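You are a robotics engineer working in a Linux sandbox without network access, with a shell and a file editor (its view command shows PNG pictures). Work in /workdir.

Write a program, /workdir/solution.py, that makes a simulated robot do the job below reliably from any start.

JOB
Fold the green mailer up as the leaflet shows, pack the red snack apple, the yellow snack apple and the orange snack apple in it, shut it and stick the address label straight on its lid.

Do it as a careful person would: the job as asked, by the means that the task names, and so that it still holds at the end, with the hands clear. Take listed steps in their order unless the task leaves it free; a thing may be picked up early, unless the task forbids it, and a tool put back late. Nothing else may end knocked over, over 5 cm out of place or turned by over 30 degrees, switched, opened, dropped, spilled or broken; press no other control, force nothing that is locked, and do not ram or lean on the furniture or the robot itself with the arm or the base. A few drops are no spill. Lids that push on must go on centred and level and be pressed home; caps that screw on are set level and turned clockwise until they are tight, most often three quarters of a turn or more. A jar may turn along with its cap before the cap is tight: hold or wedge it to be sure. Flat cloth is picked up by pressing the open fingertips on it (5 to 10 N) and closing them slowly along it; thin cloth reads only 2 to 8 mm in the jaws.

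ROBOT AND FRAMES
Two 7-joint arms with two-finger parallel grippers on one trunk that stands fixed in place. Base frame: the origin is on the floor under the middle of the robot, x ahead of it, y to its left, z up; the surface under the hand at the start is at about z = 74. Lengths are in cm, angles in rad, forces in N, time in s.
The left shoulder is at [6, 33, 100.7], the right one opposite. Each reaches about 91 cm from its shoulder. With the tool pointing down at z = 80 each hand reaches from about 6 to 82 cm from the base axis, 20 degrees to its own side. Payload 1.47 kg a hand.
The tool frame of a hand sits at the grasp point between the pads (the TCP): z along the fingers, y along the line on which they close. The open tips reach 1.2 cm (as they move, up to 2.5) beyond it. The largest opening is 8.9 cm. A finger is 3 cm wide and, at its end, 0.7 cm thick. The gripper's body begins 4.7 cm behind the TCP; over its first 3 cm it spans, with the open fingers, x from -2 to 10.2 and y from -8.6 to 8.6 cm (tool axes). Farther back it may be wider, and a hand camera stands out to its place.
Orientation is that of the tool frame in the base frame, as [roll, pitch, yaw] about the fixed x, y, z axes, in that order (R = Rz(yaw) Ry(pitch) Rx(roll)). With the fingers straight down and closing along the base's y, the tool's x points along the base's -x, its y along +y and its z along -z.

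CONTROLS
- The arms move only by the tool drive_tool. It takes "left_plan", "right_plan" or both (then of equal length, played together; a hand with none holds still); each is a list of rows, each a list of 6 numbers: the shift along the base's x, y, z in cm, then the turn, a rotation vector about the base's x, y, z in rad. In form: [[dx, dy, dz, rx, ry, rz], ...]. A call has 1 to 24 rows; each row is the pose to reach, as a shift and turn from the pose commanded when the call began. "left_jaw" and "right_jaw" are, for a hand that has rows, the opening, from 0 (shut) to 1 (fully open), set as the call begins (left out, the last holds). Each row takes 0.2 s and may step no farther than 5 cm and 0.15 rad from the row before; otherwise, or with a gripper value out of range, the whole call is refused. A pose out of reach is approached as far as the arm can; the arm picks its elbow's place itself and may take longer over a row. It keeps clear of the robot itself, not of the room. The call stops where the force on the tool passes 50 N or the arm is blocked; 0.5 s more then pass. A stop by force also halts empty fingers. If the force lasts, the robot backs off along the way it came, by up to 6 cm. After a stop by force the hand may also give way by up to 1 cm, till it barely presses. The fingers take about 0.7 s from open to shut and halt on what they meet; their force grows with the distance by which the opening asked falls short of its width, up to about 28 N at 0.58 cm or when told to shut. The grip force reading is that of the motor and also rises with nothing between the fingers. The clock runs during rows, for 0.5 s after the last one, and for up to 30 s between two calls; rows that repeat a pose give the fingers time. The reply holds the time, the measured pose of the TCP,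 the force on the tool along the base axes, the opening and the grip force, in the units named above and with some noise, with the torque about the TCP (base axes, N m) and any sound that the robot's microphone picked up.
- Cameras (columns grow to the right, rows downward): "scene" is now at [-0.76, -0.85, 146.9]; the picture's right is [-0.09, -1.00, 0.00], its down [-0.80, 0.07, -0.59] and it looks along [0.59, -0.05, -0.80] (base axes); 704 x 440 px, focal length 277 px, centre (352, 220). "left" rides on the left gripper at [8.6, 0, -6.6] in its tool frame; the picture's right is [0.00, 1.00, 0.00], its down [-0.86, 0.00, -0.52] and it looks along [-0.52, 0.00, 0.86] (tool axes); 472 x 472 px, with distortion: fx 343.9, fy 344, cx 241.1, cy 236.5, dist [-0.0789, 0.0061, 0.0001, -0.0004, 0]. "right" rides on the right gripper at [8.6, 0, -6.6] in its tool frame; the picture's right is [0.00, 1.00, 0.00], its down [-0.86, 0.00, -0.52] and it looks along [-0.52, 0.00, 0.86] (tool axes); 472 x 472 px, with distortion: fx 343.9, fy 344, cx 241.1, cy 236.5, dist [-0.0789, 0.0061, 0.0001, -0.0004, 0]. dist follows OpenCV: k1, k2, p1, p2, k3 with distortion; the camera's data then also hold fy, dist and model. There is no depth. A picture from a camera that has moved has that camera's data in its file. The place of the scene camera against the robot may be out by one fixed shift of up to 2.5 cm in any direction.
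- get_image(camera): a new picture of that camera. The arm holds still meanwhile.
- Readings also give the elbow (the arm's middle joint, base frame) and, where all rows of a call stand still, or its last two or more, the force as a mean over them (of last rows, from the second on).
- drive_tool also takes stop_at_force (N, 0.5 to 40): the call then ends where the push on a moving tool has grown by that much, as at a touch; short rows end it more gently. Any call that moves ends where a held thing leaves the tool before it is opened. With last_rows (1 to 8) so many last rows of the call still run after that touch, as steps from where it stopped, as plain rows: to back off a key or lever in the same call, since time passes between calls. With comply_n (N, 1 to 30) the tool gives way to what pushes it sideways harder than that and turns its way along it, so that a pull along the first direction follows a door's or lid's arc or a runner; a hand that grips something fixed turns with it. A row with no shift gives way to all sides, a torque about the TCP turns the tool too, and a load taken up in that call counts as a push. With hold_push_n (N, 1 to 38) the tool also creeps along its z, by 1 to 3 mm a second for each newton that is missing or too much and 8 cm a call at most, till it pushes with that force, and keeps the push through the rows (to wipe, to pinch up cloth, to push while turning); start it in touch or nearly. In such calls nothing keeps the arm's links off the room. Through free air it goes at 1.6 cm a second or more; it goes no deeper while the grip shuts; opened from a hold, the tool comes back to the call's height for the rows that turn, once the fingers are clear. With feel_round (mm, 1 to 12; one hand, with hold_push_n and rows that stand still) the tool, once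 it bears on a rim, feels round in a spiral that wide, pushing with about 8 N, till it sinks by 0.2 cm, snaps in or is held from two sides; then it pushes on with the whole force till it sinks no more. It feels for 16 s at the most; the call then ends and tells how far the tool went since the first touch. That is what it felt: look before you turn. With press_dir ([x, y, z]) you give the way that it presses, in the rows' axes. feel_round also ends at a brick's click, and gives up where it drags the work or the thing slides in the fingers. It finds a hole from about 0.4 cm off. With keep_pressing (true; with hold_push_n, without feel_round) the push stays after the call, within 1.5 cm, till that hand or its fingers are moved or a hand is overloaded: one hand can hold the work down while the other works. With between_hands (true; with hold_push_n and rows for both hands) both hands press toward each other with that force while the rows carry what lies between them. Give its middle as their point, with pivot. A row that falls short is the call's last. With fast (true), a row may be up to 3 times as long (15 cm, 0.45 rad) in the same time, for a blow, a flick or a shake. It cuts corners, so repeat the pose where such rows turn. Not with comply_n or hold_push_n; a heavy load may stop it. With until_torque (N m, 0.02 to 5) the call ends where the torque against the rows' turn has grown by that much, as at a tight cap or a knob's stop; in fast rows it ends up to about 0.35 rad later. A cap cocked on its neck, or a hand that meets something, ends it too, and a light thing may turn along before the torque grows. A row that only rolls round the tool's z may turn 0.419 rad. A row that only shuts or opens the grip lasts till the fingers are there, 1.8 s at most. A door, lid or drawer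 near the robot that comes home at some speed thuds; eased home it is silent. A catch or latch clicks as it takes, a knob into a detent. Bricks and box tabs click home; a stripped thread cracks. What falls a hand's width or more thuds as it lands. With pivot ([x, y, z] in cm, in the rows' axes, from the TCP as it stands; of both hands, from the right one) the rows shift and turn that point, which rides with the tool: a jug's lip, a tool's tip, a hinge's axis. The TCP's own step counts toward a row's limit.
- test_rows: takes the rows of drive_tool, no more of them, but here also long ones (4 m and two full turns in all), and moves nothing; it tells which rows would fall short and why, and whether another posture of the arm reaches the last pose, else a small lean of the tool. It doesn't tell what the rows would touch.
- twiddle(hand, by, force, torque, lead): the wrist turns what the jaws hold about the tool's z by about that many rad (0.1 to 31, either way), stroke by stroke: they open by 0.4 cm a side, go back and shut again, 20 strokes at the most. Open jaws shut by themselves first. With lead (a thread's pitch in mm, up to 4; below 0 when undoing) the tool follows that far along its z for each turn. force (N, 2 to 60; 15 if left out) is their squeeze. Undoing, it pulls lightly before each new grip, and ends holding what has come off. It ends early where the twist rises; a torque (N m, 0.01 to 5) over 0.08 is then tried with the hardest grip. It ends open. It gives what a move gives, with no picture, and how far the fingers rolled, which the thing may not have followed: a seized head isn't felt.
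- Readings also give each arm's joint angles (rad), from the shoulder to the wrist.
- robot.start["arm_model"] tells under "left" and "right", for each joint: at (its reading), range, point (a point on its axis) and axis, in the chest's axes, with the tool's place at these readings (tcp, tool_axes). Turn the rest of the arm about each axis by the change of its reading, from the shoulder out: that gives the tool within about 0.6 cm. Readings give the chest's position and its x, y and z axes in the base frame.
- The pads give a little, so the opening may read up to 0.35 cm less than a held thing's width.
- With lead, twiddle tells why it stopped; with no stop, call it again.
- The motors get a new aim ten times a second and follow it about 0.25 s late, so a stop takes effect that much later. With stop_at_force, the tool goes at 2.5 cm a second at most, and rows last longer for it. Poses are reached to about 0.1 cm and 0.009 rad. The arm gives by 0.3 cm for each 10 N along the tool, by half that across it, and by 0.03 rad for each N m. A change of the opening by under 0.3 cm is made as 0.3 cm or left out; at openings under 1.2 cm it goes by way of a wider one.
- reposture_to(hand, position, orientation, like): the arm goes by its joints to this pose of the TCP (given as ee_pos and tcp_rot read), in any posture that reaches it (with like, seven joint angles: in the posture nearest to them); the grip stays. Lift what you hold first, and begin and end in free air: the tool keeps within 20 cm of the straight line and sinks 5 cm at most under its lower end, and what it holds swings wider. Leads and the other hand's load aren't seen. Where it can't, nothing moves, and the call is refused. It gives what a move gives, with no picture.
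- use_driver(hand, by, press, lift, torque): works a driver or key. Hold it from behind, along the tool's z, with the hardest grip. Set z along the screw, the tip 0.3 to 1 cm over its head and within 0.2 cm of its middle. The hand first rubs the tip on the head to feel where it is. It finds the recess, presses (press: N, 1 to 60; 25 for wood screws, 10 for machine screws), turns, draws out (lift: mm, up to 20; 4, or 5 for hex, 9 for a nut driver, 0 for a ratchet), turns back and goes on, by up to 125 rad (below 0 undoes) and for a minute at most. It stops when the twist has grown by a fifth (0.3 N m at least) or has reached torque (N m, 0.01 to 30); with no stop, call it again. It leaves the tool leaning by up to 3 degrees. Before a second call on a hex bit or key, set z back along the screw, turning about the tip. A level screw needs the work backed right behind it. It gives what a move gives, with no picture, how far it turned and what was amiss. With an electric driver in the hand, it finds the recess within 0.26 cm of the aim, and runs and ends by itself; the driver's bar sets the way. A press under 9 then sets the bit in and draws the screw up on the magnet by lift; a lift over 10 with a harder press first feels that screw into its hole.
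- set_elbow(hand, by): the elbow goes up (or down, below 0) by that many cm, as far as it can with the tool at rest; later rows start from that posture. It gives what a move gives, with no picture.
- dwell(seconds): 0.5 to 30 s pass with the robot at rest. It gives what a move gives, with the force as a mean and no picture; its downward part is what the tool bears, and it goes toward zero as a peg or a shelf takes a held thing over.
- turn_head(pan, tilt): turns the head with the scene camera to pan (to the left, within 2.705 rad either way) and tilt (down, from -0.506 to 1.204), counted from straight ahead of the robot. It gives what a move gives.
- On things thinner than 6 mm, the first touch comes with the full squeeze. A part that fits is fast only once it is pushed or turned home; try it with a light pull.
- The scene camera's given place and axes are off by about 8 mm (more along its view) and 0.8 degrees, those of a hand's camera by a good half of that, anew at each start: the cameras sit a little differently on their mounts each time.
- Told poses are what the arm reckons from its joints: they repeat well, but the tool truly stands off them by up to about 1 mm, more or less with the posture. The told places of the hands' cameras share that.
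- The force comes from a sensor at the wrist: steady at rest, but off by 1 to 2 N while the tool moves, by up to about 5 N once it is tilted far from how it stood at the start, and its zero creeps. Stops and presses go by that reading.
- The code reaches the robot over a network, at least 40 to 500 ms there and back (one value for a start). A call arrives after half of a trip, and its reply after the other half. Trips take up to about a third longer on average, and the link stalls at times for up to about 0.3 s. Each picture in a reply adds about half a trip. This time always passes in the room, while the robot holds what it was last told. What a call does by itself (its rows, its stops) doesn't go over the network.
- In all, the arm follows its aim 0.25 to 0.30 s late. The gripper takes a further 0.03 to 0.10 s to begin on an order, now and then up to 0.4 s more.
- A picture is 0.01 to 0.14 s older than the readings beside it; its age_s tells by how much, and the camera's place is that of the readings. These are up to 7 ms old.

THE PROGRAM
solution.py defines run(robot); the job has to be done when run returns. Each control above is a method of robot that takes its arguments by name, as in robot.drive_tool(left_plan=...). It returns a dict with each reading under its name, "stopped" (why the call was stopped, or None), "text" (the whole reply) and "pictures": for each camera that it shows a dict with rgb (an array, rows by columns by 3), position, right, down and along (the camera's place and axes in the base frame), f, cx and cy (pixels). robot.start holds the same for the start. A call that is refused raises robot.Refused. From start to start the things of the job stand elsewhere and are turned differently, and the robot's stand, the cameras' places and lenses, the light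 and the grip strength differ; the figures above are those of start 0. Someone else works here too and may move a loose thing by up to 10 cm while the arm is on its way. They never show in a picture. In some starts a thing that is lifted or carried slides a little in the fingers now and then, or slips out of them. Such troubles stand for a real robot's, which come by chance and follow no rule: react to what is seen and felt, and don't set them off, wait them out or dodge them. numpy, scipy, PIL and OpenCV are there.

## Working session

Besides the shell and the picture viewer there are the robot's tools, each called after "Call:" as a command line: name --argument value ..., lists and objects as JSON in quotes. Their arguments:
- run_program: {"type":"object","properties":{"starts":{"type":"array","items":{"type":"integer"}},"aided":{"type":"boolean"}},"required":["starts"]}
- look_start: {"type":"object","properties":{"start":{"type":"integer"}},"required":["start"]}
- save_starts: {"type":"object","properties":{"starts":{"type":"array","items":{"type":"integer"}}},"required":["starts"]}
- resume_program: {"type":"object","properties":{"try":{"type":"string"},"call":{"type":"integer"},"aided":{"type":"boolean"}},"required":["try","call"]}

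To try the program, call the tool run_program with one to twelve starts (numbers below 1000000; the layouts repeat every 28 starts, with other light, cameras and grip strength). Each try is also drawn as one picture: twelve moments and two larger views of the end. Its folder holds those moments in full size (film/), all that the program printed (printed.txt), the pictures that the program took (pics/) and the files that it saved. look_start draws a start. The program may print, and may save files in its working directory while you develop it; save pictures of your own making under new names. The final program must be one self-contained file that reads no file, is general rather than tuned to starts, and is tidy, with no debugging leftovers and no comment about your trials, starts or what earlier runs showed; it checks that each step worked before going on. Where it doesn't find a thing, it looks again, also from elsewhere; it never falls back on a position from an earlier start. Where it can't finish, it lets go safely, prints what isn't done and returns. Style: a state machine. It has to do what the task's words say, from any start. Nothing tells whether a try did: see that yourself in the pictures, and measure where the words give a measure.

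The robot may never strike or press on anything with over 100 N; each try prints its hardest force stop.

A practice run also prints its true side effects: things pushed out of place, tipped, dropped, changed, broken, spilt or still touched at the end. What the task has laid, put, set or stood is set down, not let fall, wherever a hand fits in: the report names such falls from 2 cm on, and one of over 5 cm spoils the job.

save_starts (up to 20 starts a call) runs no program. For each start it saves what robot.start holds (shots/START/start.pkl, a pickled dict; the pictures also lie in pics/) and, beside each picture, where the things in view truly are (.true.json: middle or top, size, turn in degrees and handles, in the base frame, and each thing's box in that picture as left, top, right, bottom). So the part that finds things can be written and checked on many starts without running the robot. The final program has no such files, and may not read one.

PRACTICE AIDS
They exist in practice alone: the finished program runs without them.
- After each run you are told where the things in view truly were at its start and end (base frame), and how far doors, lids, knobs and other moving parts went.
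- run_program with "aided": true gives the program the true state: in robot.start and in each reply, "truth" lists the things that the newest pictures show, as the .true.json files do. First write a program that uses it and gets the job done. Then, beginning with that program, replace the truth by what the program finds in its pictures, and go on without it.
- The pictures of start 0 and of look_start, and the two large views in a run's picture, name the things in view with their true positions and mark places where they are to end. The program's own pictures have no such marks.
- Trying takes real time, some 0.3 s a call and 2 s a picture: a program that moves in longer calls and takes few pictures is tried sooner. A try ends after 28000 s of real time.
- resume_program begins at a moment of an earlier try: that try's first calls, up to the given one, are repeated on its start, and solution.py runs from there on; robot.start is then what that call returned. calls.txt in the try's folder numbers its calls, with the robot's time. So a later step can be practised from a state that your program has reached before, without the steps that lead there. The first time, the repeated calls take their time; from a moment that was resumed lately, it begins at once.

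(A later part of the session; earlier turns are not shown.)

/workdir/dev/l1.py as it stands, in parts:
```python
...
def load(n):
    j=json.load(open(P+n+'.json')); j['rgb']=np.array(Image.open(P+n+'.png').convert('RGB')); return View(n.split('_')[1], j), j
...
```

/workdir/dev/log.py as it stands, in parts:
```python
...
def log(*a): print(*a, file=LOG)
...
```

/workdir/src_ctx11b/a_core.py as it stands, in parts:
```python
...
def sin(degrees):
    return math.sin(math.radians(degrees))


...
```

```bash
cd /workdir; sed -n '/^ *57 133s/,/^ *66 /p;/^ *80 177s/,/^ *91 /p;/^ *103 218s/,/^ *115 /p' runs/053_start74/log.txt | grep -v pic | sed -E 's/  +/ /g' | cut -c1-260; echo; sed -n '/== slide/,/== back/p' runs/051_start46/log.txt | grep -E "steer|SEE|notches" | sed -E 's/  +/ /g' | cut -c1-260; grep PLAN runs/051_start46/log.txt runs/053_start74/log.txt | cut -c1-420
```

```text
 57 133s approach/poise_at_notches/travel L [14.79 13.7 9. ] F[0 0 0] g0.0 J[ 0.7 0.6 -0.2 1.6 0.1 1. -1.3] E[ 22 21 123] R [-14.85 13.7 9.05] F[0 0 0] g0.0 J[ 1.3 1.6 -1.9 2. 1.5 1.9 1. ] E[ 18 -6 100]
SEE 60 (69.96,-12.25,82.0) err [-0.14 -0.06 0.1 ] 0.0 tilt 0 mm 2.037 stray 0.000 cpu 0.2 | 
 61 135s slide/steer_blank L [14.8 13.69 2.03] F[0 0 0] g0.0 J[ 0.7 0.7 -0.2 1.7 0.2 0.8 -1.3] E[ 24 20 121] R [-14.79 13.72 1.99] F[ 0 -1 0] g0.0 J[ 1.4 1.7 -1.7 2.1 1.6 1.8 1. ] E[17 -6 97]
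 62 136s slide/steer_blank L [14.79 13.64 0.19] F[0 0 0] g0.0 J[ 0.7 0.7 -0.2 1.7 0.2 0.8 -1.3] E[ 24 20 120] R [-14.77 13.75 0.21] F[0 0 0] g0.0 J[ 1.4 1.7 -1.7 2.1 1.7 1.7 1. ] E[17 -6 97]
 63 138s slide/steer_blank L [12.89 13.11 -0.07] F[3 0 6] g0.0 J[ 0.7 0.7 -0.2 1.6 0.2 0.8 -1.3] E[ 25 19 119] R [-13.12 13.19 0. ] F[-4 1 7] g0.0 J[ 1.4 1.7 -1.7 2. 1.7 1.7 1.1] E[16 -5 97]
 64 143s slide/steer_blank L [-1.99 25.47 -0.04] F[4 0 8] g0.0 J[ 0.3 0.8 0.7 1.7 -0.6 0.9 -0. ] E[ 28 23 119] R [-25.38 14.24 0. ] F[ 6 1 11] g0.0 J[ 1. 0.7 -1.1 2.2 0.9 0.8 0.5] E[ 21 -17 121]
TROUBLE slide the left arm fell short
 65 145s back_off/grip L [-2.13 25.61 0.17] F[0 0 4] g3.04 J[ 0.3 0.8 0.7 1.7 -0.6 0.9 -0. ] E[ 28 23 119] r [-25.38 14.24 0. ] F[ 5 1 10] g0.0 J[ 1. 0.7 -1.1 2.2 0.9 0.8 0.5] E[ 21 -17 121]
 66 147s back_off L [-1.97 25.48 13.59] F[1 0 0] g3.0 J[ 0.2 0.6 0.8 1.6 -0.4 1.1 -0.1] E[ 24 25 123] r [-25.38 14.24 0. ] F[ 5 1 10] g0.0 J[ 1. 0.7 -1.1 2.2 0.9 0.8 0.5] E[ 21 -17 121]
 80 177s approach/poise_at_notches/travel L [14.81 13.7 8.96] F[0 0 0] g0.0 J[ 0.3 0.5 0.7 1.8 -0.4 1. -0.2] E[ 23 25 124] R [-14.85 13.68 9.04] F[ 0 0 -1] g0.0 J[ 1.2 1. -1.6 2.1 1. 1.3 0.5] E[ 19 -12 117]
SEE 83 (60.58,-18.66,108.0) err [-0.3 -0.13 0.2 ] -0.0 tilt 0 mm 6.645 stray 0.000 cpu 0.2 | 
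 84 179s slide/steer_blank L [14.87 13.69 2.1 ] F[ 0 -1 0] g0.0 J[ 0.3 0.6 0.6 1.8 -0.5 0.8 -0.1] E[ 25 24 122] R [-14.8 13.69 2.05] F[0 0 0] g0.0 J[ 1.2 1. -1.4 2.2 1.2 1.1 0.4] E[ 21 -11 115]
 85 181s slide/steer_blank L [14.92 13.67 0.17] F[0 0 0] g0.0 J[ 0.3 0.7 0.6 1.8 -0.5 0.8 -0.1] E[ 25 23 121] R [-14.86 13.67 0.24] F[ 0 -1 0] g0.0 J[ 1.1 1. -1.3 2.2 1.2 1.1 0.4] E[ 21 -11 114]
 86 183s slide/steer_blank L [12.98 13.18 -0.05] F[4 1 7] g0.0 J[ 0.4 0.7 0.6 1.8 -0.5 0.8 -0.1] E[ 26 22 120] R [-13.13 13.2 0.01] F[-3 1 5] g0.0 J[ 1.2 1. -1.3 2.2 1.2 1.1 0.4] E[ 21 -11 114]
 87 187s slide/steer_blank L [ 9. 26.18 -0.04] F[ 4 -3 9] g0.0 J[ 0.7 0.7 0.5 1.8 -0.4 0.8 0.5] E[ 22 17 120] R [-14.88 16.33 -0.01] F[2 5 9] g0.0 J[ 1.2 1. -1.3 2.3 1.2 1.1 -0.1] E[ 20 -12 116]
 88 188s slide/steer_blank L [10.45 27.47 0.19] F[0 0 0] g0.0 J[ 0.7 0.7 0.5 1.8 -0.4 0.8 0.5] E[ 22 18 121] R [-16.78 15.83 0.17] F[0 0 0] g0.0 J[ 1.1 1. -1.3 2.2 1.2 1.1 -0.1] E[ 22 -13 116]
 89 190s slide/steer_blank L [10.45 27.54 3.62] F[ 0 -1 0] g0.0 J[ 0.6 0.6 0.5 1.8 -0.4 0.8 0.5] E[ 21 19 122] R [-16.83 15.82 6.13] F[0 0 0] g0.0 J[ 1.2 0.9 -1.5 2.2 1.1 1.2 -0. ] E[ 20 -13 118]
TROUBLE slide the left arm fell short
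 90 191s back_off/grip L [10.51 27.5 3.57] F[ 0 -1 0] g3.0 J[ 0.6 0.6 0.5 1.8 -0.4 0.8 0.5] E[ 21 19 123]
 91 192s back_off L [10.45 27.47 4.75] F[-1 0 0] g3.0 J[ 0.6 0.6 0.5 1.8 -0.4 0.9 0.5] E[ 20 19 123]
 103 218s approach/poise_at_notches/travel L [18.16 -7.87 9.05] F[ 0 -1 0] g0.0 J[ 0.5 0.3 0.3 2. -0.1 0.8 -0.1] E[ 18 26 127] R [-11.35 25.84 9.02] F[0 0 0] g0.0 J[ 1.4 0.9 -1.8 2.5 1. 1.2 -0.2] E[ 14 -12 120]
SEE 106 (51.37,-19.43,130.8) err [-0.07 0.02 0.2 ] 0.2 tilt 0 mm 2.113 stray 0.000 cpu 0.2 | 
 107 220s slide/steer_blank L [18.22 -7.86 2.01] F[-1 -1 0] g0.0 J[ 0.5 0.4 0.2 2. -0.2 0.7 -0. ] E[ 21 24 125] R [-11.37 25.83 2. ] F[0 0 0] g0.0 J[ 1.3 0.9 -1.5 2.6 1.2 1. -0.3] E[ 18 -13 119]
 108 223s slide/steer_blank L [18.17 -7.76 0.24] F[ 0 -1 0] g0.0 J[ 0.5 0.5 0.2 2. -0.2 0.6 -0. ] E[ 21 24 124] R [-11.36 25.81 0.18] F[0 0 0] g0.0 J[ 1.2 0.9 -1.5 2.6 1.2 1. -0.3] E[ 19 -13 119]
 109 225s slide/steer_blank L [17.19 -6.92 -0.06] F[ 4 -4 7] g0.0 J[ 0.5 0.5 0.2 2. -0.2 0.6 -0. ] E[ 22 23 124] R [-10.6 25.07 -0.01] F[-3 2 8] g0.0 J[ 1.3 0.9 -1.5 2.6 1.2 1. -0.3] E[ 18 -13 119]
 110 230s slide/steer_blank L [22.32 18. -0.37] F[0 0 0] g0.0 J[ 1.1 0.4 0.1 2.1 -0.1 0.6 1.5] E[ 13 17 125] R [-18.92 8.74 -0.02] F[0 4 8] g0.0 J[ 0.9 0.9 -1.1 2. 1. 1. -1. ] E[ 25 -17 117]
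 111 231s slide/steer_blank L [21.22 19.98 -0.39] F[ 0 -1 0] g0.0 J[ 1.1 0.5 0.1 2. -0.1 0.6 1.6] E[ 13 16 124] R [-18.74 6.67 -0.01] F[0 5 9] g0.0 J[ 0.9 0.9 -1.1 1.9 1. 1. -1.1] E[ 26 -17 116]
 112 232s slide/steer_blank L [22.57 20.57 0.11] F[ 0 -1 0] g0.0 J[ 1.2 0.5 0.1 2.1 -0.1 0.6 1.7] E[ 12 17 125] R [-19.64 5.81 0.05] F[0 0 0] g0.0 J[ 0.8 1. -1.1 1.9 1. 1. -1.1] E[ 26 -17 116]
 113 234s slide/steer_blank L [22.56 20.6 3.59] F[0 0 0] g0.0 J[ 1.1 0.4 0.1 2.1 -0.1 0.7 1.7] E[ 12 18 126] R [-19.67 5.84 6.08] F[0 0 0] g0.0 J[ 0.9 0.9 -1.2 1.9 0.9 1.1 -1. ] E[ 25 -17 118]
TROUBLE slide the right arm fell short
 114 235s back_off/grip L [22.56 20.6 3.54] F[ 0 -1 0] g3.0 J[ 1.1 0.4 0.1 2.1 -0.1 0.7 1.7] E[ 12 18 126]
 115 236s back_off L [22.61 20.6 4.14] F[0 0 0] g3.0 J[ 1.1 0.4 0.1 2.1 -0.1 0.7 1.6] E[ 12 19 126]

 58 154s approach/poise_at_notches/travel L [14.83 13.68 9. ] F[ 0 0 -1] g0.0 J[ 0.8 0.6 -0.4 1.6 0.3 1. -1.4] E[ 21 19 122] R [-14.82 13.68 9.01] F[-1 0 0] g0.0 J[ 0.4 0.2 -0.2 2.1 0.1 0.8 1.8] E[ 17 -30 128]
SEE 61 (70.07,-12.25,82.1) err [-0.15 0.05 0.1 ] -0.1 tilt 0 mm 0.195 stray 0.000 cpu 0.3 | 
 62 156s slide/steer_blank L [14.86 13.69 2.05] F[0 0 0] g0.0 J[ 0.8 0.7 -0.4 1.7 0.3 0.8 -1.4] E[ 23 18 120] R [-14.86 13.76 2.04] F[-1 0 0] g0.0 J[ 0.3 0.4 -0.2 2.2 0.1 0.6 1.8] E[ 21 -29 126]
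 63 157s slide/steer_blank L [14.77 13.71 0.19] F[0 0 0] g0.0 J[ 0.8 0.7 -0.4 1.7 0.3 0.8 -1.4] E[ 23 18 119] R [-14.85 13.71 0.24] F[-1 0 0] g0.0 J[ 0.3 0.4 -0.2 2.2 0.1 0.6 1.8] E[ 22 -28 126]
 64 159s slide/steer_blank L [13.03 13.18 -0.04] F[3 1 6] g0.0 J[ 0.8 0.8 -0.4 1.6 0.3 0.8 -1.4] E[ 24 17 118] R [-13.05 13.16 0. ] F[-5 2 8] g0.0 J[ 0.4 0.4 -0.2 2.1 0.1 0.6 1.8] E[ 22 -28 125]
 65 165s slide/steer_blank L [-8.58 28.4 -0.03] F[ 3 -3 6] g0.0 J[ 1.2 0.8 -0.3 1.6 0.3 0.8 -0.8] E[ 15 11 119] R [-34.24 26.23 0. ] F[ 2 8 14] g0.0 J[ 0.1 0.1 -0.4 2.7 0.1 0.4 1.3] E[ 13 -34 130]
 66 168s slide/steer_blank L [-15.21 34.21 -0.02] F[ 4 -2 7] g0.0 J[ 1.4 0.8 -0.4 1.5 0.4 0.9 -0.1] E[ 11 9 117] R [-34.68 17.18 0.01] F[-3 6 11] g0.0 J[-0. 0.3 -0.2 2.4 0.1 0.5 0.6] E[ 19 -34 127]
 67 169s slide/steer_blank L [-14.19 35.89 0.09] F[ 0 0 -1] g0.0 J[ 1.5 0.8 -0.4 1.6 0.4 0.8 -0.1] E[ 10 10 118] R [-36.31 16.15 0.14] F[0 0 0] g0.0 J[-0. 0.3 -0.2 2.3 0.1 0.5 0.6] E[ 20 -35 127]
 68 170s slide/steer_blank L [-14.16 35.84 9.11] F[0 0 0] g0.0 J[ 1.5 0.6 -0.5 1.6 0.3 1. -0.1] E[ 10 12 122] R [-36.36 16.17 9.08] F[0 0 0] g0.0 J[-0. 0.1 -0.3 2.3 0. 0.8 0.7] E[ 14 -35 129]
SEE 71 (52.22,-26.23,123.8) err [-0.02 -0.08 0.2 ] -0.8 tilt 0 mm 1.105 stray 0.000 cpu 0.4 | 
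 74 181s approach/poise_at_notches/travel L [18.11 -7.79 8.99] F[ 0 0 -1] g0.0 J[ 1.2 0.6 -0.6 1.7 0.3 1. -0.4] E[ 15 16 123] R [-11.35 25.91 9.06] F[0 0 1] g0.0 J[-0.2 -0.2 -0.4 2.6 -0.1 0.7 0.6] E[ 4 -35 130]
SEE 77 (52.29,-26.13,123.7) err [-0.07 0.03 0.2 ] -0.7 tilt 0 mm 0.061 stray 0.000 cpu 0.2 | 
 78 182s slide/steer_blank L [18.09 -7.78 2.06] F[0 0 0] g0.0 J[ 1.2 0.7 -0.5 1.7 0.4 0.8 -0.5] E[ 17 14 121] R [-11.36 25.87 2.07] F[0 0 1] g0.0 J[-0.1 -0. -0.4 2.7 -0. 0.5 0.5] E[ 10 -35 130]
 79 184s slide/steer_blank L [18.06 -7.78 0.2 ] F[0 0 0] g0.0 J[ 1.1 0.7 -0.5 1.7 0.4 0.8 -0.5] E[ 17 13 120] R [-11.3 25.86 0.24] F[0 0 0] g0.0 J[-0.1 0.1 -0.4 2.7 0.1 0.4 0.4] E[ 12 -36 130]
 80 186s slide/steer_blank L [17.04 -6.98 -0.02] F[ 2 -3 6] g0.0 J[ 1.2 0.7 -0.5 1.7 0.4 0.8 -0.5] E[ 18 13 119] R [-10.52 25.02 0.02] F[-3 3 7] g0.0 J[-0.1 0.1 -0.3 2.7 0.1 0.4 0.5] E[ 13 -36 130]
 81 191s slide/steer_blank L [19.03 17.96 -0.33] F[0 0 0] g0.0 J[ 1.8 0.8 -0.7 1.8 0.6 0.8 1. ] E[ 5 10 119] R [-20.54 4.01 0. ] F[-1 6 9] g0.0 J[-0.2 0.6 -0. 1.9 0. 0.7 -0.5] E[ 26 -37 122]
 82 193s slide/steer_blank L [20.48 18.57 0.2 ] F[0 0 0] g0.0 J[ 1.8 0.7 -0.7 1.8 0.6 0.8 1. ] E[ 4 11 120] R [-21.62 3.32 0.22] F[0 0 0] g0.0 J[-0.2 0.6 -0. 1.8 0. 0.7 -0.5] E[ 27 -37 122]
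 83 195s slide/steer_blank L [20.43 18.64 8.95] F[0 0 0] g0.0 J[ 1.9 0.6 -0.8 1.8 0.5 1. 1.1] E[ 4 14 124] R [-21.63 3.34 9.12] F[0 1 0] g0.0 J[-0.2 0.5 -0. 1.8 0. 0.9 -0.5] E[ 23 -37 125]
SEE 86 (44.93,-23.15,192.5) err [-0.06 0.06 0.2 ] -0.5 tilt 0 mm 1.718 stray 0.000 cpu 0.2 | 
 89 208s approach/poise_at_notches/travel L [-18.12 -7.72 9.01] F[ 0 0 -1] g0.0 J[ 0.7 1.1 -0.1 0.7 0.1 1.3 -2.3] E[ 27 15 110] R [11.34 25.83 9.07] F[0 1 0] g0.0 J[-0.8 -0.1 0.3 2.5 0.1 0.7 2.4] E[ 8 -33 130]
SEE 92 (45.23,-23.15,192.0) err [0.23 0. 0.2 ] -0.0 tilt 0 mm 0.072 stray 0.000 cpu 0.2 | 
 93 210s slide/steer_blank L [-18.1 -7.8 2.09] F[0 0 0] g0.0 J[ 0.7 1.1 -0.1 0.8 0.1 1.2 -2.3] E[ 28 14 108] R [11.37 25.84 2.09] F[0 1 0] g0.0 J[-0.8 0.1 0.3 2.6 -0. 0.5 2.5] E[ 12 -37 130]
 94 212s slide/steer_blank L [-18.11 -7.77 0.23] F[0 0 0] g0.0 J[ 0.7 1.2 -0.1 0.8 0.1 1.2 -2.3] E[ 28 14 108] R [11.36 25.88 0.24] F[0 1 0] g0.0 J[-0.8 0.1 0.3 2.6 -0.1 0.4 2.5] E[ 13 -38 129]
 95 214s slide/steer_blank L [-17.2 -6.75 -0.02] F[-1 -2 4] g0.0 J[ 0.7 1.2 -0.1 0.8 0.1 1.2 -2.3] E[ 28 14 107] R [10.4 25.17 -0.01] F[4 2 9] g0.0 J[-0.7 0.1 0.3 2.6 -0.1 0.4 2.5] E[ 14 -38 129]
 96 219s slide/steer_blank L [ 6.74 -14.06 -0.02] F[-4 -2 8] g0.0 J[ 1.3 0.5 -0.4 2. 0.3 0.7 -0.9] E[ 13 15 124] R [-12.84 23.06 -0.01] F[4 3 8] g0.0 J[-0.5 0.7 0.4 1.8 -0.4 0.8 1.8] E[ 26 -43 121]
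 97 222s slide/steer_blank L [ 7.73 -19.87 -0.02] F[3 4 7] g0.0 J[ 1.4 0.4 -0.4 2.2 0.3 0.6 -0.8] E[ 11 18 126] R [-18.02 13.29 -0.02] F[3 5 8] g0.0 J[-0.4 0.7 0.5 1.7 -0.4 0.8 1.8] E[ 29 -39 119]
 98 224s slide/steer_blank L [ 8.16 -21.44 0.2 ] F[ 0 0 -1] g0.0 J[ 1.4 0.3 -0.4 2.3 0.3 0.5 -0.8] E[ 11 19 127] R [-18.54 14.39 0.19] F[0 0 0] g0.0 J[-0.4 0.8 0.5 1.6 -0.4 0.8 1.8] E[ 29 -40 119]
 99 225s slide/steer_blank L [ 8.15 -21.47 9.08] F[ 0 0 -1] g0.0 J[ 1.4 0.1 -0.5 2.3 0.1 0.8 -0.7] E[ 10 25 129] R [-18.55 14.43 9.17] F[0 1 0] g0.0 J[-0.4 0.6 0.5 1.6 -0.4 1. 1.8] E[ 26 -39 122]
SEE 102 (40.53,-22.59,271.2) err [ 0.01 -0.03 0.2 ] -0.2 tilt 0 mm 0.195 stray 0.000 cpu 0.2 | 
runs/051_start46/log.txt:PLAN edge [-0.01 32.41] right -74.25 feeder [42.07 11.23 74.  ] -102.04974011839519 (41.8, 11.5, 81.5, -102.0, 0) [(37.7, -45.4, 76.5), (52.5, -40.2, 76.6), (54.8, -51.9, 76.6)] {'back wall': ('r', 41, -22, -90), 'front wall': ('l', 41, -22, -90), 'right ears': ('r', 42, -24, -90), 'left ears': ('l', 40, -28, -90), 'left flap': ('l', 54, -24, -110), 'left latch': ('l', 48, -16, -90), 'right f
runs/053_start74/log.txt:PLAN edge [-0. 32.] right -74.5 feeder [41.65 11.35 74.  ] -102.32006119033586 (41.8, 11.5, 81.5, -102.0, 0) [(37.7, -45.4, 76.5), (52.5, -40.2, 76.6), (54.8, -51.9, 76.6)] {'back wall': ('r', 40, -22, -90), 'front wall': ('l', 40, -22, -90), 'right ears': ('r', 42, -24, -90), 'left ears': ('l', 40, -28, -90), 'left flap': ('l', 54, -24, -110), 'left latch': ('l', 48, -16, -90), 'right flap':
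```

View /workdir/runs/053_start74/film.png

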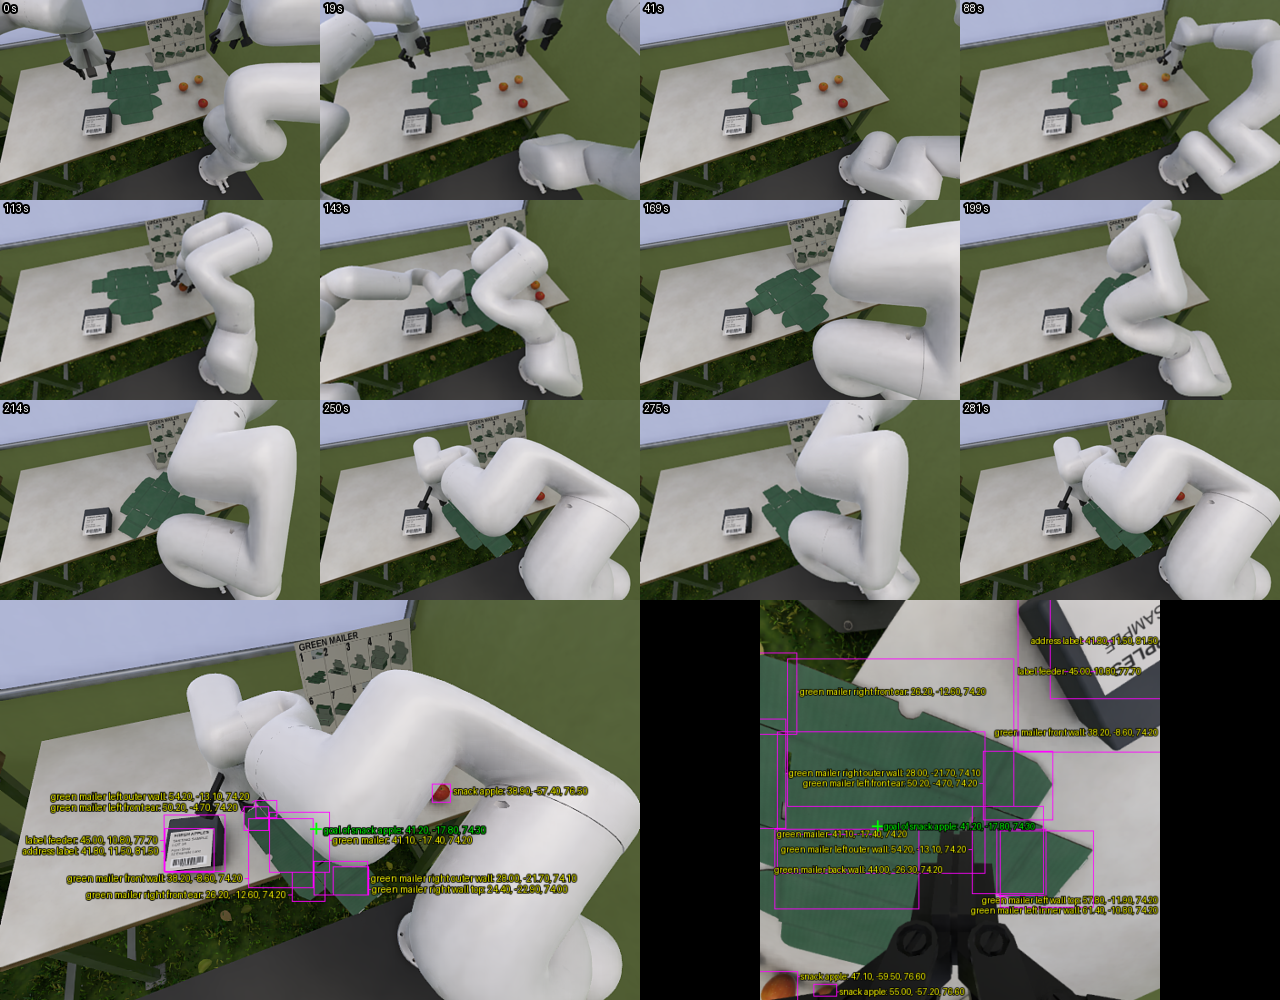

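```bash
cd /workdir; sed -n '1,/^ *57 133s/p' runs/053_start74/log.txt | grep -vE " pic |PLAN|SEE" | sed -E 's/  +/ /g' | cut -c1-200; cat runs/053_start74/calls.txt | head -20
```

```text
JOLTS 42 []
== survey call 0 t=0 apples []
 1 3s reposture_to l [36.98 38.05 39.79] F[0 0 0] g8.88 J[-0.2 -0.5 -0. 2. 0. 1.7 -0.2] E[ -4 32 129]
 2 7s reposture_to r [ 37. -38.01 39.78] F[0 0 0] g8.88 J[-0.2 -0.5 -0. 2. 0. 1.7 -0.2] E[ -4 -32 129]
 4 13s survey/travel/travel L [-6.7 16.46 25.85] F[0 0 0] g8.88 J[ 0.6 0.7 0.4 1. -0.3 1.5 -1.8] E[ 24 19 120]
 6 19s survey/travel/travel L [ 8.4 8.6 25.84] F[0 0 0] g8.88 J[ 0.6 0.7 -0.1 1. 0.1 1.5 1.2] E[ 25 21 120]
 7 22s survey/travel/travel L [11.49 6.99 25.73] F[ 0 -1 0] g8.88 J[ 0.6 0.7 -0.2 0.9 0.2 1.5 1.8] E[ 26 21 119]
 9 25s stand_aside/travel/travel L [40.69 39.76 39.8 ] F[-1 0 0] g8.88 J[ 0.5 -0.6 -0.4 2. -0.2 1.7 0.1] E[ -4 40 128]
 10 29s survey/travel/travel R [ 3.07 18.24 25.85] F[0 0 0] g8.88 J[ 0.4 0.2 0.2 1.6 -0.1 1.3 -2.1] E[ 17 -27 128]
 12 33s survey/travel/travel R [ 5.73 2.29 18.79] F[0 0 0] g8.88 J[ 0.5 0.9 -0.1 0.8 0.1 1.5 -0.3] E[ 29 -21 115]
 14 37s survey/travel/travel R [-10.83 3.05 25.74] F[1 0 0] g8.88 J[ 0.6 0.5 -0.5 1.3 0.2 1.4 1.5] E[ 22 -25 125]
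 16 40s stand_aside/travel/travel R [-34.15 26.47 39.76] F[ 1 -1 0] g8.88 J[ 0.6 -0.6 -0.5 2. -0.3 1.7 0.1] E[ -3 -42 128]
== slide call 17 t=40 apples [[37.9, -45.1], [52.6, -40.1], [54.9, -51.9]]
 20 72s pick/travel/travel R [-41.23 9.41 13.69] F[ 0 -1 -1] g8.88 J[ 1.8 -0.6 -2. 1.9 -0.6 1.1 -1.7] E[ 14 -49 124]
 22 73s clear_way/pick/take_apple R [-41.57 9.43 8.79] F[1 0 0] g8.88 J[ 1.8 -0.6 -2. 2. -0.7 1. -1.6] E[ 15 -51 123]
 23 76s clear_way/pick/take_apple R [-41.5 9.43 2.72] F[0 0 0] g8.88 J[ 1.9 -0.7 -2.2 2. -0.8 0.9 -1.6] E[ 17 -52 120]
 24 78s pick/take_apple/grip R [-41.6 9.43 1.8 ] F[0 0 0] g5.48 J[ 1.9 -0.7 -2.2 2. -0.8 0.9 -1.6] E[ 17 -52 120]
 25 79s clear_way/pick/take_apple R [-41.58 9.48 12.8 ] F[ 0 0 -1] g5.48 J[ 1.7 -0.6 -2. 1.9 -0.6 1.1 -1.7] E[ 14 -49 124]
 26 81s park/travel/travel R [-46.76 8.47 10.76] F[ 0 0 -1] g5.48 J[ 1.8 -0.6 -2.1 1.8 -0.6 1.1 -1.7] E[ 15 -51 123]
 27 83s clear_way/park/set_apple_down R [-46.75 8.47 4.28] F[ 0 0 -1] g5.48 J[ 1.8 -0.7 -2.2 1.9 -0.7 0.9 -1.6] E[ 16 -53 121]
 28 85s clear_way/park/set_apple_down R [-46.8 8.41 1.82] F[ 0 -1 0] g5.48 J[ 1.9 -0.8 -2.2 1.9 -0.8 0.9 -1.6] E[ 17 -54 119] STOP stopped in row 8 (right hand): the force on the tool changed by as mu
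 29 86s park/set_apple_down/grip R [-46.8 8.42 2.45] F[0 0 0] g7.99 J[ 1.9 -0.8 -2.2 1.9 -0.8 0.9 -1.6] E[ 17 -54 119]
 30 88s clear_way/park/set_apple_down R [-46.72 8.57 9.85] F[0 0 0] g7.99 J[ 1.8 -0.7 -2.1 1.8 -0.7 1. -1.6] E[ 15 -52 122]
 31 89s slide/clear_way/park R [-46.72 8.56 13.38] F[0 0 0] g7.99 J[ 1.8 -0.6 -2. 1.8 -0.6 1.1 -1.7] E[ 14 -51 123]
 32 90s pick/travel/travel R [-36.99 27.22 13.78] F[ 0 0 -1] g8.88 J[ 0.6 -0.6 -0.9 2.6 -0.6 1. -1.6] E[ -2 -44 127]
 34 92s clear_way/pick/take_apple R [-37.4 27.32 8.75] F[0 0 0] g8.88 J[ 0.7 -0.4 -1.1 2.6 -0.6 0.8 -1.7] E[ 1 -43 128]
 35 95s clear_way/pick/take_apple R [-37.35 27.33 2.71] F[0 0 0] g8.88 J[ 1.1 -0.2 -1.5 2.7 -0.4 0.5 -1.8] E[ 8 -40 130]
 36 96s pick/take_apple/grip R [-37.36 27.32 1.72] F[0 0 0] g5.21 J[ 1.1 -0.2 -1.5 2.7 -0.4 0.5 -1.8] E[ 8 -40 130]
 37 98s clear_way/pick/take_apple R [-37.4 27.34 12.77] F[ 0 -1 -1] g5.21 J[ 0.6 -0.6 -0.9 2.6 -0.6 1. -1.7] E[ -2 -44 127]
 38 100s park/travel/travel R [-49.03 24.35 10.75] F[ 0 0 -1] g5.21 J[ 0.8 -0.3 -1.4 2.4 -0.4 0.8 -1.8] E[ 4 -42 129]
 39 101s clear_way/park/set_apple_down R [-49.04 24.3 4.22] F[ 0 0 -1] g5.21 J[ 1.3 -0.3 -1.9 2.4 -0.5 0.7 -1.7] E[ 7 -45 128]
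 40 104s clear_way/park/set_apple_down R [-49.04 24.35 1.73] F[0 0 0] g5.21 J[ 1.4 -0.4 -2.1 2.4 -0.6 0.6 -1.6] E[ 8 -47 127] STOP stopped in row 8 (right hand): the force on the tool changed by as mu
 41 105s park/set_apple_down/grip R [-49.04 24.35 2.33] F[0 0 0] g7.75 J[ 1.4 -0.4 -2.1 2.4 -0.6 0.6 -1.6] E[ 8 -47 127]
 42 106s clear_way/park/set_apple_down R [-49.02 24.26 9.81] F[ 0 0 -1] g7.75 J[ 0.8 -0.2 -1.5 2.4 -0.4 0.8 -1.8] E[ 6 -41 129]
 43 107s slide/clear_way/park R [-49.09 24.26 13.34] F[ 0 0 -1] g7.75 J[ 0.7 -0.3 -1.3 2.4 -0.4 0.9 -1.8] E[ 3 -42 129]
 44 109s pick/travel/travel R [-29.82 13.32 13.73] F[0 0 0] g8.84 J[ 0.9 0.2 -1.1 2.2 0.2 0.9 -2.3] E[ 15 -29 129]
 46 110s clear_way/pick/take_apple R [-30.23 13.39 8.73] F[0 0 0] g8.84 J[ 0.8 0.3 -1. 2.2 0.4 0.8 -2.4] E[ 18 -27 127]
 47 113s clear_way/pick/take_apple R [-30.16 13.41 2.73] F[0 0 0] g8.84 J[ 0.7 0.5 -0.8 2.2 0.6 0.7 -2.5] E[ 21 -26 125]
 48 115s pick/take_apple/grip R [-30.17 13.42 1.76] F[0 0 0] g5.31 J[ 0.7 0.5 -0.8 2.2 0.6 0.7 -2.5] E[ 21 -26 125]
 49 117s clear_way/pick/take_apple R [-30.15 13.44 12.71] F[ 0 0 -1] g5.31 J[ 0.9 0.2 -1.1 2.2 0.2 0.9 -2.3] E[ 15 -29 129]
 50 120s park/travel/travel R [-49.84 16.06 10.71] F[ 1 0 -1] g5.31 J[ 0.6 0.5 -1.3 2.1 0.6 1. -1.5] E[ 22 -29 126]
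 51 121s clear_way/park/set_apple_down R [-49.92 16.1 4.19] F[ 0 0 -1] g5.31 J[ 0.4 0.6 -1.1 2.1 0.7 0.9 -1.6] E[ 25 -29 123]
 52 123s clear_way/park/set_apple_down R [-49.9 16.06 1.77] F[0 0 0] g5.31 J[ 0.4 0.7 -1. 2.1 0.8 0.8 -1.6] E[ 26 -29 122] STOP stopped in row 8 (right hand): the force on the tool changed by as much 
 53 124s park/set_apple_down/grip R [-49.9 16.06 2.36] F[0 0 0] g7.79 J[ 0.4 0.7 -1. 2.1 0.8 0.8 -1.6] E[ 26 -29 122]
 54 126s clear_way/park/set_apple_down R [-49.93 16.16 9.87] F[0 0 0] g7.79 J[ 0.5 0.5 -1.2 2.1 0.6 0.9 -1.5] E[ 23 -29 125]
 55 127s slide/clear_way/park R [-49.82 16.11 13.29] F[1 0 0] g7.79 J[ 0.6 0.5 -1.3 2.1 0.5 1. -1.4] E[ 21 -29 126]
 56 129s stand_aside/travel/travel R [-30.03 29.12 39.38] F[ 0 0 -1] g7.79 J[ 1.5 1. -2.4 1.9 0.6 2. -0.9] E[ 10 -12 121]
 57 133s approach/poise_at_notches/travel L [14.79 13.7 9. ] F[0 0 0] g0.0 J[ 0.7 0.6 -0.2 1.6 0.1 1. -1.3] E[ 22 21 123] R [-14.85 13.7 9.05] F[0 0 0] g0.0 J[ 1.3 1.6 -1.9 2. 1.5 1.9 1. ] E[ 18 -6 10
1 3.4 s reposture_to
2 7.2 s reposture_to
3 7.3 s get_image
4 13.2 s drive_tool
5 13.3 s get_image
6 19.3 s drive_tool
7 21.8 s drive_tool
8 21.9 s get_image
9 24.7 s drive_tool
10 29.2 s drive_tool
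11 29.4 s get_image
12 32.9 s drive_tool
13 33.1 s get_image
14 36.8 s drive_tool
15 37.0 s get_image
16 39.9 s drive_tool
17 40.6 s get_image
18 63.6 s get_image
19 68.1 s get_image
20 71.5 s drive_tool
```

```bash
cd /workdir; cat > dev/elb.py <<'E'
import sys,re,glob,numpy as np
# worst elbow wander per run
for d in sorted(sum([glob.glob(a) for a in sys.argv[1:]],[])):
    worst={'L':(0,''),'R':(0,'')}; state=''; cnt={'L':0,'R':0}; ne=0
    for l in open(d+'/log.txt'):
        if l.startswith('=='): state=l[3:].split(' call')[0]
        if 'set_elbow' in l: ne+=1
        for m in re.finditer(r' ([LRlr]) \[[^]]*\] F\[[^]]*\] g\S+ J\[([^]]*)\] E\[([^]]*)\]',l):
            J=np.array(m[2].split(),float); E=np.array(m[3].split(),float); h=m[1].upper()
            w=np.sin(J[1])*np.sin(J[2])
            if abs(w)>0.35: cnt[h]+=1
            if abs(w)>abs(worst[h][0]) and int(l.split()[0])>2: worst[h]=(round(w,2),state,l.split()[0],E.tolist(),J[:3].tolist())
    print(d[5:],ne,cnt,worst)
E
python3 dev/elb.py 'runs/051*' 'runs/053*'
```

```text
051_start32 0 {'L': 96, 'R': 68} {'L': (np.float64(0.88), 'left latch', '209', [33.0, 37.0, 113.0], [-0.3, 1.1, 1.4]), 'R': (np.float64(-0.92), 'right flap', '248', [7.0, -4.0, 107.0], [-1.4, -1.4, 1.2])}
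051_start33 0 {'L': 49, 'R': 107} {'L': (np.float64(-0.87), 'pack', '427', [18.0, 9.0, 114.0], [-1.9, -1.2, 1.2]), 'R': (np.float64(-0.92), 'right flap', '277', [7.0, -4.0, 107.0], [-1.4, -1.4, 1.2])}
051_start39 0 {'L': 74, 'R': 2} {'L': (np.float64(0.83), 'left latch', '212', [33.0, 34.0, 114.0], [-0.2, 1.1, 1.2]), 'R': (np.float64(0.36), 'pack', '344', [25.0, -28.0, 123.0], [0.1, 0.6, 0.7])}
051_start41 0 {'L': 3, 'R': 111} {'L': (np.float64(0.5), 'shut', '449', [34.0, 30.0, 109.0], [0.0, 1.1, 0.6]), 'R': (np.float64(-0.89), 'right flap', '249', [7.0, -4.0, 106.0], [-1.5, -1.5, 1.1])}
051_start44 0 {'L': 51, 'R': 18} {'L': (np.float64(0.88), 'right flap', '242', [28.0, 50.0, 112.0], [-0.8, 1.1, 1.4]), 'R': (np.float64(-0.72), 'pack', '316', [2.0, -12.0, 122.0], [-1.1, -0.8, 1.5])}
051_start45 0 {'L': 64, 'R': 64} {'L': (np.float64(0.88), 'right flap', '234', [28.0, 49.0, 113.0], [-0.8, 1.1, 1.4]), 'R': (np.float64(-0.87), 'right flap', '237', [5.0, -6.0, 112.0], [-1.4, -1.2, 1.2])}
051_start46 1 {'L': 108, 'R': 121} {'L': (np.float64(0.95), 'right wing', '450', [28.0, 51.0, 109.0], [-0.9, 1.3, 1.4]), 'R': (np.float64(1.0), 'back wall', '122', [3.0, -63.0, 99.0], [-1.9, 1.6, 1.6])}
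051_start48 1 {'L': 5, 'R': 96} {'L': (np.float64(0.57), 'shut', '486', [34.0, 31.0, 109.0], [-0.0, 1.1, 0.7]), 'R': (np.float64(-0.92), 'right flap', '288', [7.0, -4.0, 107.0], [-1.4, -1.4, 1.2])}
051_start49 0 {'L': 62, 'R': 82} {'L': (np.float64(0.88), 'right latch', '286', [21.0, 55.0, 114.0], [-1.1, 1.1, 1.4]), 'R': (np.float64(-0.9), 'right flap', '263', [6.0, -5.0, 109.0], [-1.4, -1.3, 1.2])}
051_start50 0 {'L': 85, 'R': 142} {'L': (np.float64(0.67), 'shut', '462', [35.0, 31.0, 107.0], [-0.0, 1.2, 0.8]), 'R': (np.float64(-0.94), 'pack', '342', [23.0, -10.0, 108.0], [-2.0, -1.3, 1.8])}
051_start53 0 {'L': 74, 'R': 49} {'L': (np.float64(0.81), 'right flap', '259', [30.0, 43.0, 116.0], [-0.6, 1.0, 1.3]), 'R': (np.float64(-0.83), 'pack', '349', [2.0, -9.0, 117.0], [-1.2, -1.0, 1.4])}
051_start54 0 {'L': 3, 'R': 74} {'L': (np.float64(0.53), 'shut', '443', [35.0, 30.0, 107.0], [0.0, 1.2, 0.6]), 'R': (np.float64(-0.9), 'pack', '314', [2.0, -6.0, 112.0], [-1.2, -1.2, 1.3])}
053_start28 0 {'L': 75, 'R': 57} {'L': (np.float64(0.81), 'right flap', '258', [30.0, 43.0, 116.0], [-0.6, 1.0, 1.3]), 'R': (np.float64(1.0), 'right latch', '292', [32.0, -48.0, 104.0], [-0.7, 1.5, 1.6])}
053_start29 0 {'L': 102, 'R': 113} {'L': (np.float64(0.97), 'pack', '359', [26.0, 55.0, 105.0], [-1.0, 1.4, 1.4]), 'R': (np.float64(-0.92), 'right flap', '283', [6.0, -4.0, 108.0], [-1.4, -1.4, 1.2])}
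053_start31 0 {'L': 79, 'R': 46} {'L': (np.float64(0.88), 'right flap', '269', [28.0, 49.0, 112.0], [-0.8, 1.1, 1.4]), 'R': (np.float64(0.74), 'pack', '391', [18.0, -54.0, 118.0], [1.9, -0.9, -1.9])}
053_start37 0 {'L': 19, 'R': 31} {'L': (np.float64(-1.0), 'right ears', '168', [36.0, 36.0, 102.0], [-3.1, -1.5, 1.6]), 'R': (np.float64(0.78), 'back wall', '67', [34.0, -42.0, 108.0], [-0.5, 1.2, 1.0])}
053_start38 0 {'L': 82, 'R': 87} {'L': (np.float64(0.81), 'right flap', '281', [27.0, 47.0, 116.0], [-0.8, 1.0, 1.3]), 'R': (np.float64(1.0), 'back wall', '108', [17.0, -61.0, 100.0], [1.8, -1.6, -1.6])}
053_start40 1 {'L': 44, 'R': 189} {'L': (np.float64(0.69), 'shut', '482', [35.0, 32.0, 106.0], [-0.1, 1.3, 0.8]), 'R': (np.float64(1.0), 'pack', '357', [34.0, -42.0, 100.0], [-0.5, 1.6, 1.6])}
053_start42 0 {'L': 85, 'R': 37} {'L': (np.float64(0.88), 'right flap', '233', [28.0, 49.0, 113.0], [-0.8, 1.1, 1.4]), 'R': (np.float64(-0.88), 'pack', '306', [2.0, -8.0, 116.0], [-1.2, -1.1, 1.4])}
053_start43 0 {'L': 9, 'R': 36} {'L': (np.float64(-1.0), 'right ears', '185', [36.0, 36.0, 100.0], [-3.1, -1.6, 1.5]), 'R': (np.float64(0.86), 'back wall', '103', [33.0, -45.0, 106.0], [-0.6, 1.3, 1.1])}
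053_start47 0 {'L': 53, 'R': 47} {'L': (np.float64(0.97), 'left wing', '473', [29.0, 51.0, 105.0], [-0.8, 1.4, 1.4]), 'R': (np.float64(0.54), 'back wall', '109', [31.0, -43.0, 114.0], [-0.5, 1.0, 0.7])}
053_start51 0 {'L': 81, 'R': 222} {'L': (np.float64(0.92), 'left latch', '223', [33.0, 38.0, 112.0], [-0.4, 1.2, 1.4]), 'R': (np.float64(1.0), 'pack', '407', [36.0, -32.0, 103.0], [-0.1, 1.5, 1.6])}
053_start55 0 {'L': 89, 'R': 34} {'L': (np.float64(0.9), 'left latch', '220', [34.0, 38.0, 111.0], [-0.4, 1.2, 1.3]), 'R': (np.float64(-0.9), 'pack', '322', [2.0, -6.0, 112.0], [-1.2, -1.2, 1.3])}
053_start74 0 {'L': 7, 'R': 62} {'L': (np.float64(0.46), 'slide', '65', [28.0, 23.0, 119.0], [0.3, 0.8, 0.7]), 'R': (np.float64(-0.98), 'slide', '63', [16.0, -5.0, 97.0], [1.4, 1.7, -1.7])}
```

```bash
cd /workdir; cat > dev/elb2.py <<'E'
import sys,re,glob,numpy as np
for d in sorted(sum([glob.glob(a) for a in sys.argv[1:]],[])):
    state=''; out=[]; flips={}; ymin=0; zmin=200
    for l in open(d+'/log.txt'):
        if l.startswith('=='): state=l[3:].split(' call')[0]
        for m in re.finditer(r' ([LRlr]) \[[^]]*\] F\[[^]]*\] g\S+ J\[([^]]*)\] E\[([^]]*)\]',l):
            J=np.array(m[2].split(),float); E=np.array(m[3].split(),float); h=m[1]
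            if 'stand_aside/travel' in l and h.isupper(): out.append(f"{h}{J[2]:.1f}")
            if abs(J[2])>1.7: flips[h.upper()+' '+state]=flips.get(h.upper()+' '+state,0)+1
            if h.upper()=='R': ymin=min(ymin,E[1])
            zmin=min(zmin,E[2])
        if l.startswith('PLAN'): right=l.split('right')[1].split()[0]
    print(d[4:],'right',right,'ymin',ymin,'zmin',zmin,' '.join(out),flips)
E
python3 dev/elb2.py 'runs/051*' 'runs/053*'; python3 - <<'E'
import pickle
s=pickle.load(open('/workdir/shots/0/start.pkl','rb'))
for k in ('left','right'): print(s['arm_model'][k]['range'])
E
```

```text
/051_start32 right -69.0 ymin -55.0 zmin 107.0 L-0.4 R-0.5 R0.1 L0.1 R0.7 L0.7 R-0.4 L0.4 R-0.4 L0.3 R-0.4 {'R right flap': 1, 'R right latch': 6, 'R place': 2, 'R pack': 1}
/051_start33 right -60.5 ymin -56.0 zmin 103.0 L-0.5 R-0.5 R-0.5 R0.1 L-0.2 R0.7 L0.7 R-0.5 R-0.5 R-0.4 R-0.4 R-0.4 L0.7 L0.6 L0.6 L0.6 R-0.4 R-0.4 L0.4 R-0.4 L0.3 R-0.4 {'R slide': 11, 'R right flap': 1, 'R right latch': 6, 'R place': 2, 'R pack': 1}
/051_start39 right -69.5 ymin -42.0 zmin 107.0 L-0.5 R-0.5 L0.0 R-0.1 L0.7 R-0.4 L0.4 R-0.3 L0.3 R-0.3 {}
/051_start41 right -60.25 ymin -50.0 zmin 106.0 L-0.5 R-0.5 R-0.4 L-0.1 R0.7 L0.5 R-0.1 L0.3 R-0.1 L0.1 R-0.2 {'R slide': 8, 'R right flap': 1, 'R right latch': 6, 'R place': 2, 'R pack': 1}
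/051_start44 right -69.5 ymin -46.0 zmin 111.0 L-0.4 R-0.4 R-0.4 L-0.0 L-0.1 R0.2 L0.7 R-0.4 L0.4 R-0.4 L0.1 L0.1 R-0.4 {}
/051_start45 right -74.75 ymin -54.0 zmin 107.0 L-0.5 R-0.5 R0.0 L-0.0 L-0.1 L0.0 R0.6 L0.7 R-0.5 L0.4 R-0.5 L0.2 R-0.5 {'R right flap': 2, 'R right latch': 3, 'R place': 2, 'R pack': 1}
/051_start46 right -74.25 ymin -63.0 zmin 98.0 L-0.5 R-0.5 R-0.4 L-0.6 R-0.2 L-0.7 R-0.0 L-0.7 R0.6 L-0.7 L0.1 L0.0 L0.0 R0.6 R0.6 L2.6 R-0.1 L0.6 R-0.1 L0.4 R-0.2 {'R slide': 16, 'R front wall': 1, 'L left ears': 11, 'R right flap': 2, 'L place': 1, 'R pack': 8}
/051_start48 right -60.0 ymin -54.0 zmin 107.0 L-0.5 R-0.5 R-0.5 L-0.6 R0.2 L-0.6 R0.1 L-0.3 L-0.3 R0.7 L0.5 R-0.5 L0.3 R-0.5 L0.0 R-0.5 {'R right flap': 1, 'R right latch': 6, 'R place': 2, 'R pack': 1}
/051_start49 right -65.0 ymin -56.0 zmin 107.0 L-0.5 R-0.5 R-0.4 R0.4 L0.1 L-0.0 L-0.0 R0.6 L0.7 R-0.6 L0.4 R-0.6 L0.2 R-0.5 {'R slide': 3, 'R right flap': 2, 'R right latch': 6, 'R place': 2, 'R pack': 1}
/051_start50 right -64.5 ymin -59.0 zmin 105.0 L-0.5 R-0.5 R-0.4 R0.3 L-0.3 L-0.3 R0.7 L0.7 R-0.4 L0.4 R-0.4 L0.1 R-0.4 {'R front wall': 19, 'R left flap': 5, 'R right flap': 1, 'R right latch': 3, 'R pack': 7}
/051_start53 right -64.375 ymin -47.0 zmin 108.0 L-0.5 R-0.5 R-0.4 R-0.1 L-0.1 L-0.2 R0.5 L0.7 R-0.4 L0.4 R-0.4 L0.2 R-0.4 {'R right flap': 4, 'R pack': 12}
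/051_start54 right -69.75 ymin -51.0 zmin 107.0 L-0.5 R-0.5 R-0.5 L-0.0 R0.6 L0.5 R-0.4 L0.3 R-0.4 L0.3 R-0.4 {'R slide': 15, 'R right flap': 3, 'R pack': 8}
/053_start28 right -70.0 ymin -56.0 zmin 103.0 L-0.5 R-0.4 R-0.4 R0.2 L-0.1 R0.4 L0.7 R0.1 R-0.5 R-0.7 R-0.7 L0.5 R-0.7 L0.4 R-0.7 {'R right flap': 2, 'R right latch': 5, 'R pack': 4, 'R right wing': 2}
/053_start29 right -69.25 ymin -55.0 zmin 105.0 L-0.5 R-0.5 R-0.4 L-0.3 R0.3 L-0.3 L-0.3 R0.2 L-0.3 L0.2 R0.7 L2.6 R2.4 L0.7 R0.1 R-0.6 R-2.6 R-0.7 L0.5 R-0.7 L0.4 R-0.7 R-0.7 L0.2 R-0.6 {'R slide': 4, 'R right flap': 1, 'R right latch': 6, 'R place': 2, 'L place': 1, 'R pack': 7}
/053_start31 right -70.5 ymin -56.0 zmin 106.0 L-0.5 R-0.5 R-0.4 L-0.2 R-0.6 L-0.2 R-0.7 R-0.5 L0.4 L0.3 L0.0 R0.2 L0.7 R0.1 R-0.4 R-0.6 R-0.7 L0.5 R-0.7 L0.2 R-0.7 {'R slide': 8, 'L left ears': 8, 'L left flap': 3, 'R pack': 7, 'R right wing': 2}
/053_start37 right -60.0 ymin -47.0 zmin 98.0 L-0.5 R-0.4 L-0.6 R0.2 L-0.4 L0.1 R0.1 L0.6 L0.4 {'L right ears': 1}
/053_start38 right -65.0 ymin -61.0 zmin 94.0 L-0.5 R-0.5 R-0.3 L-0.3 R-0.6 L-0.2 R-0.7 L0.4 L0.3 L0.1 R-0.1 L0.7 R-0.0 R-0.5 R-2.6 R-0.7 L0.5 R-0.7 L0.3 R-0.7 {'R slide': 13, 'R back wall': 2, 'R front wall': 24, 'R right ears': 1, 'L left ears': 8, 'L left flap': 3, 'R pack': 12, 'R right wing': 2}
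/053_start40 right -69.5 ymin -63.0 zmin 96.0 L-0.4 R-0.5 L-0.3 R-0.5 R-0.5 R-0.0 L-0.1 R0.7 L0.6 R2.4 R2.5 R2.7 R2.5 L0.4 R2.5 L0.5 R0.1 {'R right flap': 1, 'R right latch': 6, 'R place': 2, 'R pack': 22, 'R right wing': 3, 'R left wing': 1, 'R crease': 1, 'R shut': 3, 'R peel': 1, 'R stick': 3, 'R smooth': 2}
/053_start42 right -74.5 ymin -54.0 zmin 102.0 L-0.4 R-0.5 R-0.0 L0.0 L-0.0 L0.0 R0.5 L0.7 R0.4 R-0.2 R-0.5 R-0.7 L-0.2 R-0.7 R-0.7 L0.5 R-0.7 L0.3 L0.2 R-0.6 {'R right flap': 3}
/053_start43 right -59.5 ymin -50.0 zmin 98.0 L-0.4 R-0.4 R-0.4 L-0.3 R-0.3 R-0.3 L-0.5 R0.2 L-0.4 L0.2 L2.5 L0.5 {'L right ears': 3}
/053_start47 right -64.75 ymin -54.0 zmin 105.0 L-0.4 R-0.4 R-0.4 L-0.3 R-0.4 L-0.3 R-0.2 L-0.4 R-0.3 R-0.3 L0.0 R-0.0 R0.1 L2.6 R0.1 R0.1 R0.1 R0.1 R-0.4 R-0.6 R-0.7 L0.2 R-0.7 R-0.7 R-0.6 L0.2 R-0.7 R-0.7 L0.2 R-0.7 R-0.7 L0.2 R-0.7 R-0.7 L0.2 R-0.7 R-0.7 {'L place': 1, 'R pack': 1}
/053_start51 right -65.25 ymin -62.0 zmin 97.0 L-0.5 R-0.5 R-0.4 L-0.4 R0.5 L-0.3 L0.2 R2.6 L0.7 R2.4 L0.4 R2.5 R2.6 R2.6 R2.5 L0.4 R2.5 L0.3 R0.5 L0.2 R0.3 {'R slide': 6, 'L left latch': 2, 'R right flap': 8, 'R right latch': 25, 'R place': 2, 'R pack': 22, 'R right wing': 3, 'R left wing': 1, 'R crease': 1, 'R shut': 3, 'R peel': 1, 'R stick': 1, 'R smooth': 14}
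/053_start55 right -64.75 ymin -50.0 zmin 106.0 L-0.4 R-0.5 R0.1 L0.2 R0.6 L0.7 R0.5 R-0.2 R-0.5 R-0.7 L0.5 R-0.6 L0.4 R-0.6 {'L front wall': 1, 'L left latch': 1, 'R right flap': 3}
/053_start74 right -74.5 ymin -54.0 zmin 97.0 L-0.4 R-0.5 R-2.4 L0.1 R-2.5 R-2.5 L-0.2 R-2.4 R-2.5 L-0.6 R-2.4 R-2.4 L-0.6 R-2.4 {'R slide': 28}
[[-3.05433, 3.05433], [-2.02458, 2.05949], [-3.05433, 3.05433], [-0.05236, 3.15905], [-3.05433, 3.05433], [-1.65806, 3.10669], [-3.05433, 3.05433]]
[[-3.05433, 3.05433], [-2.02458, 2.05949], [-3.05433, 3.05433], [-0.05236, 3.15905], [-3.05433, 3.05433], [-1.65806, 3.10669], [-3.05433, 3.05433]]
```

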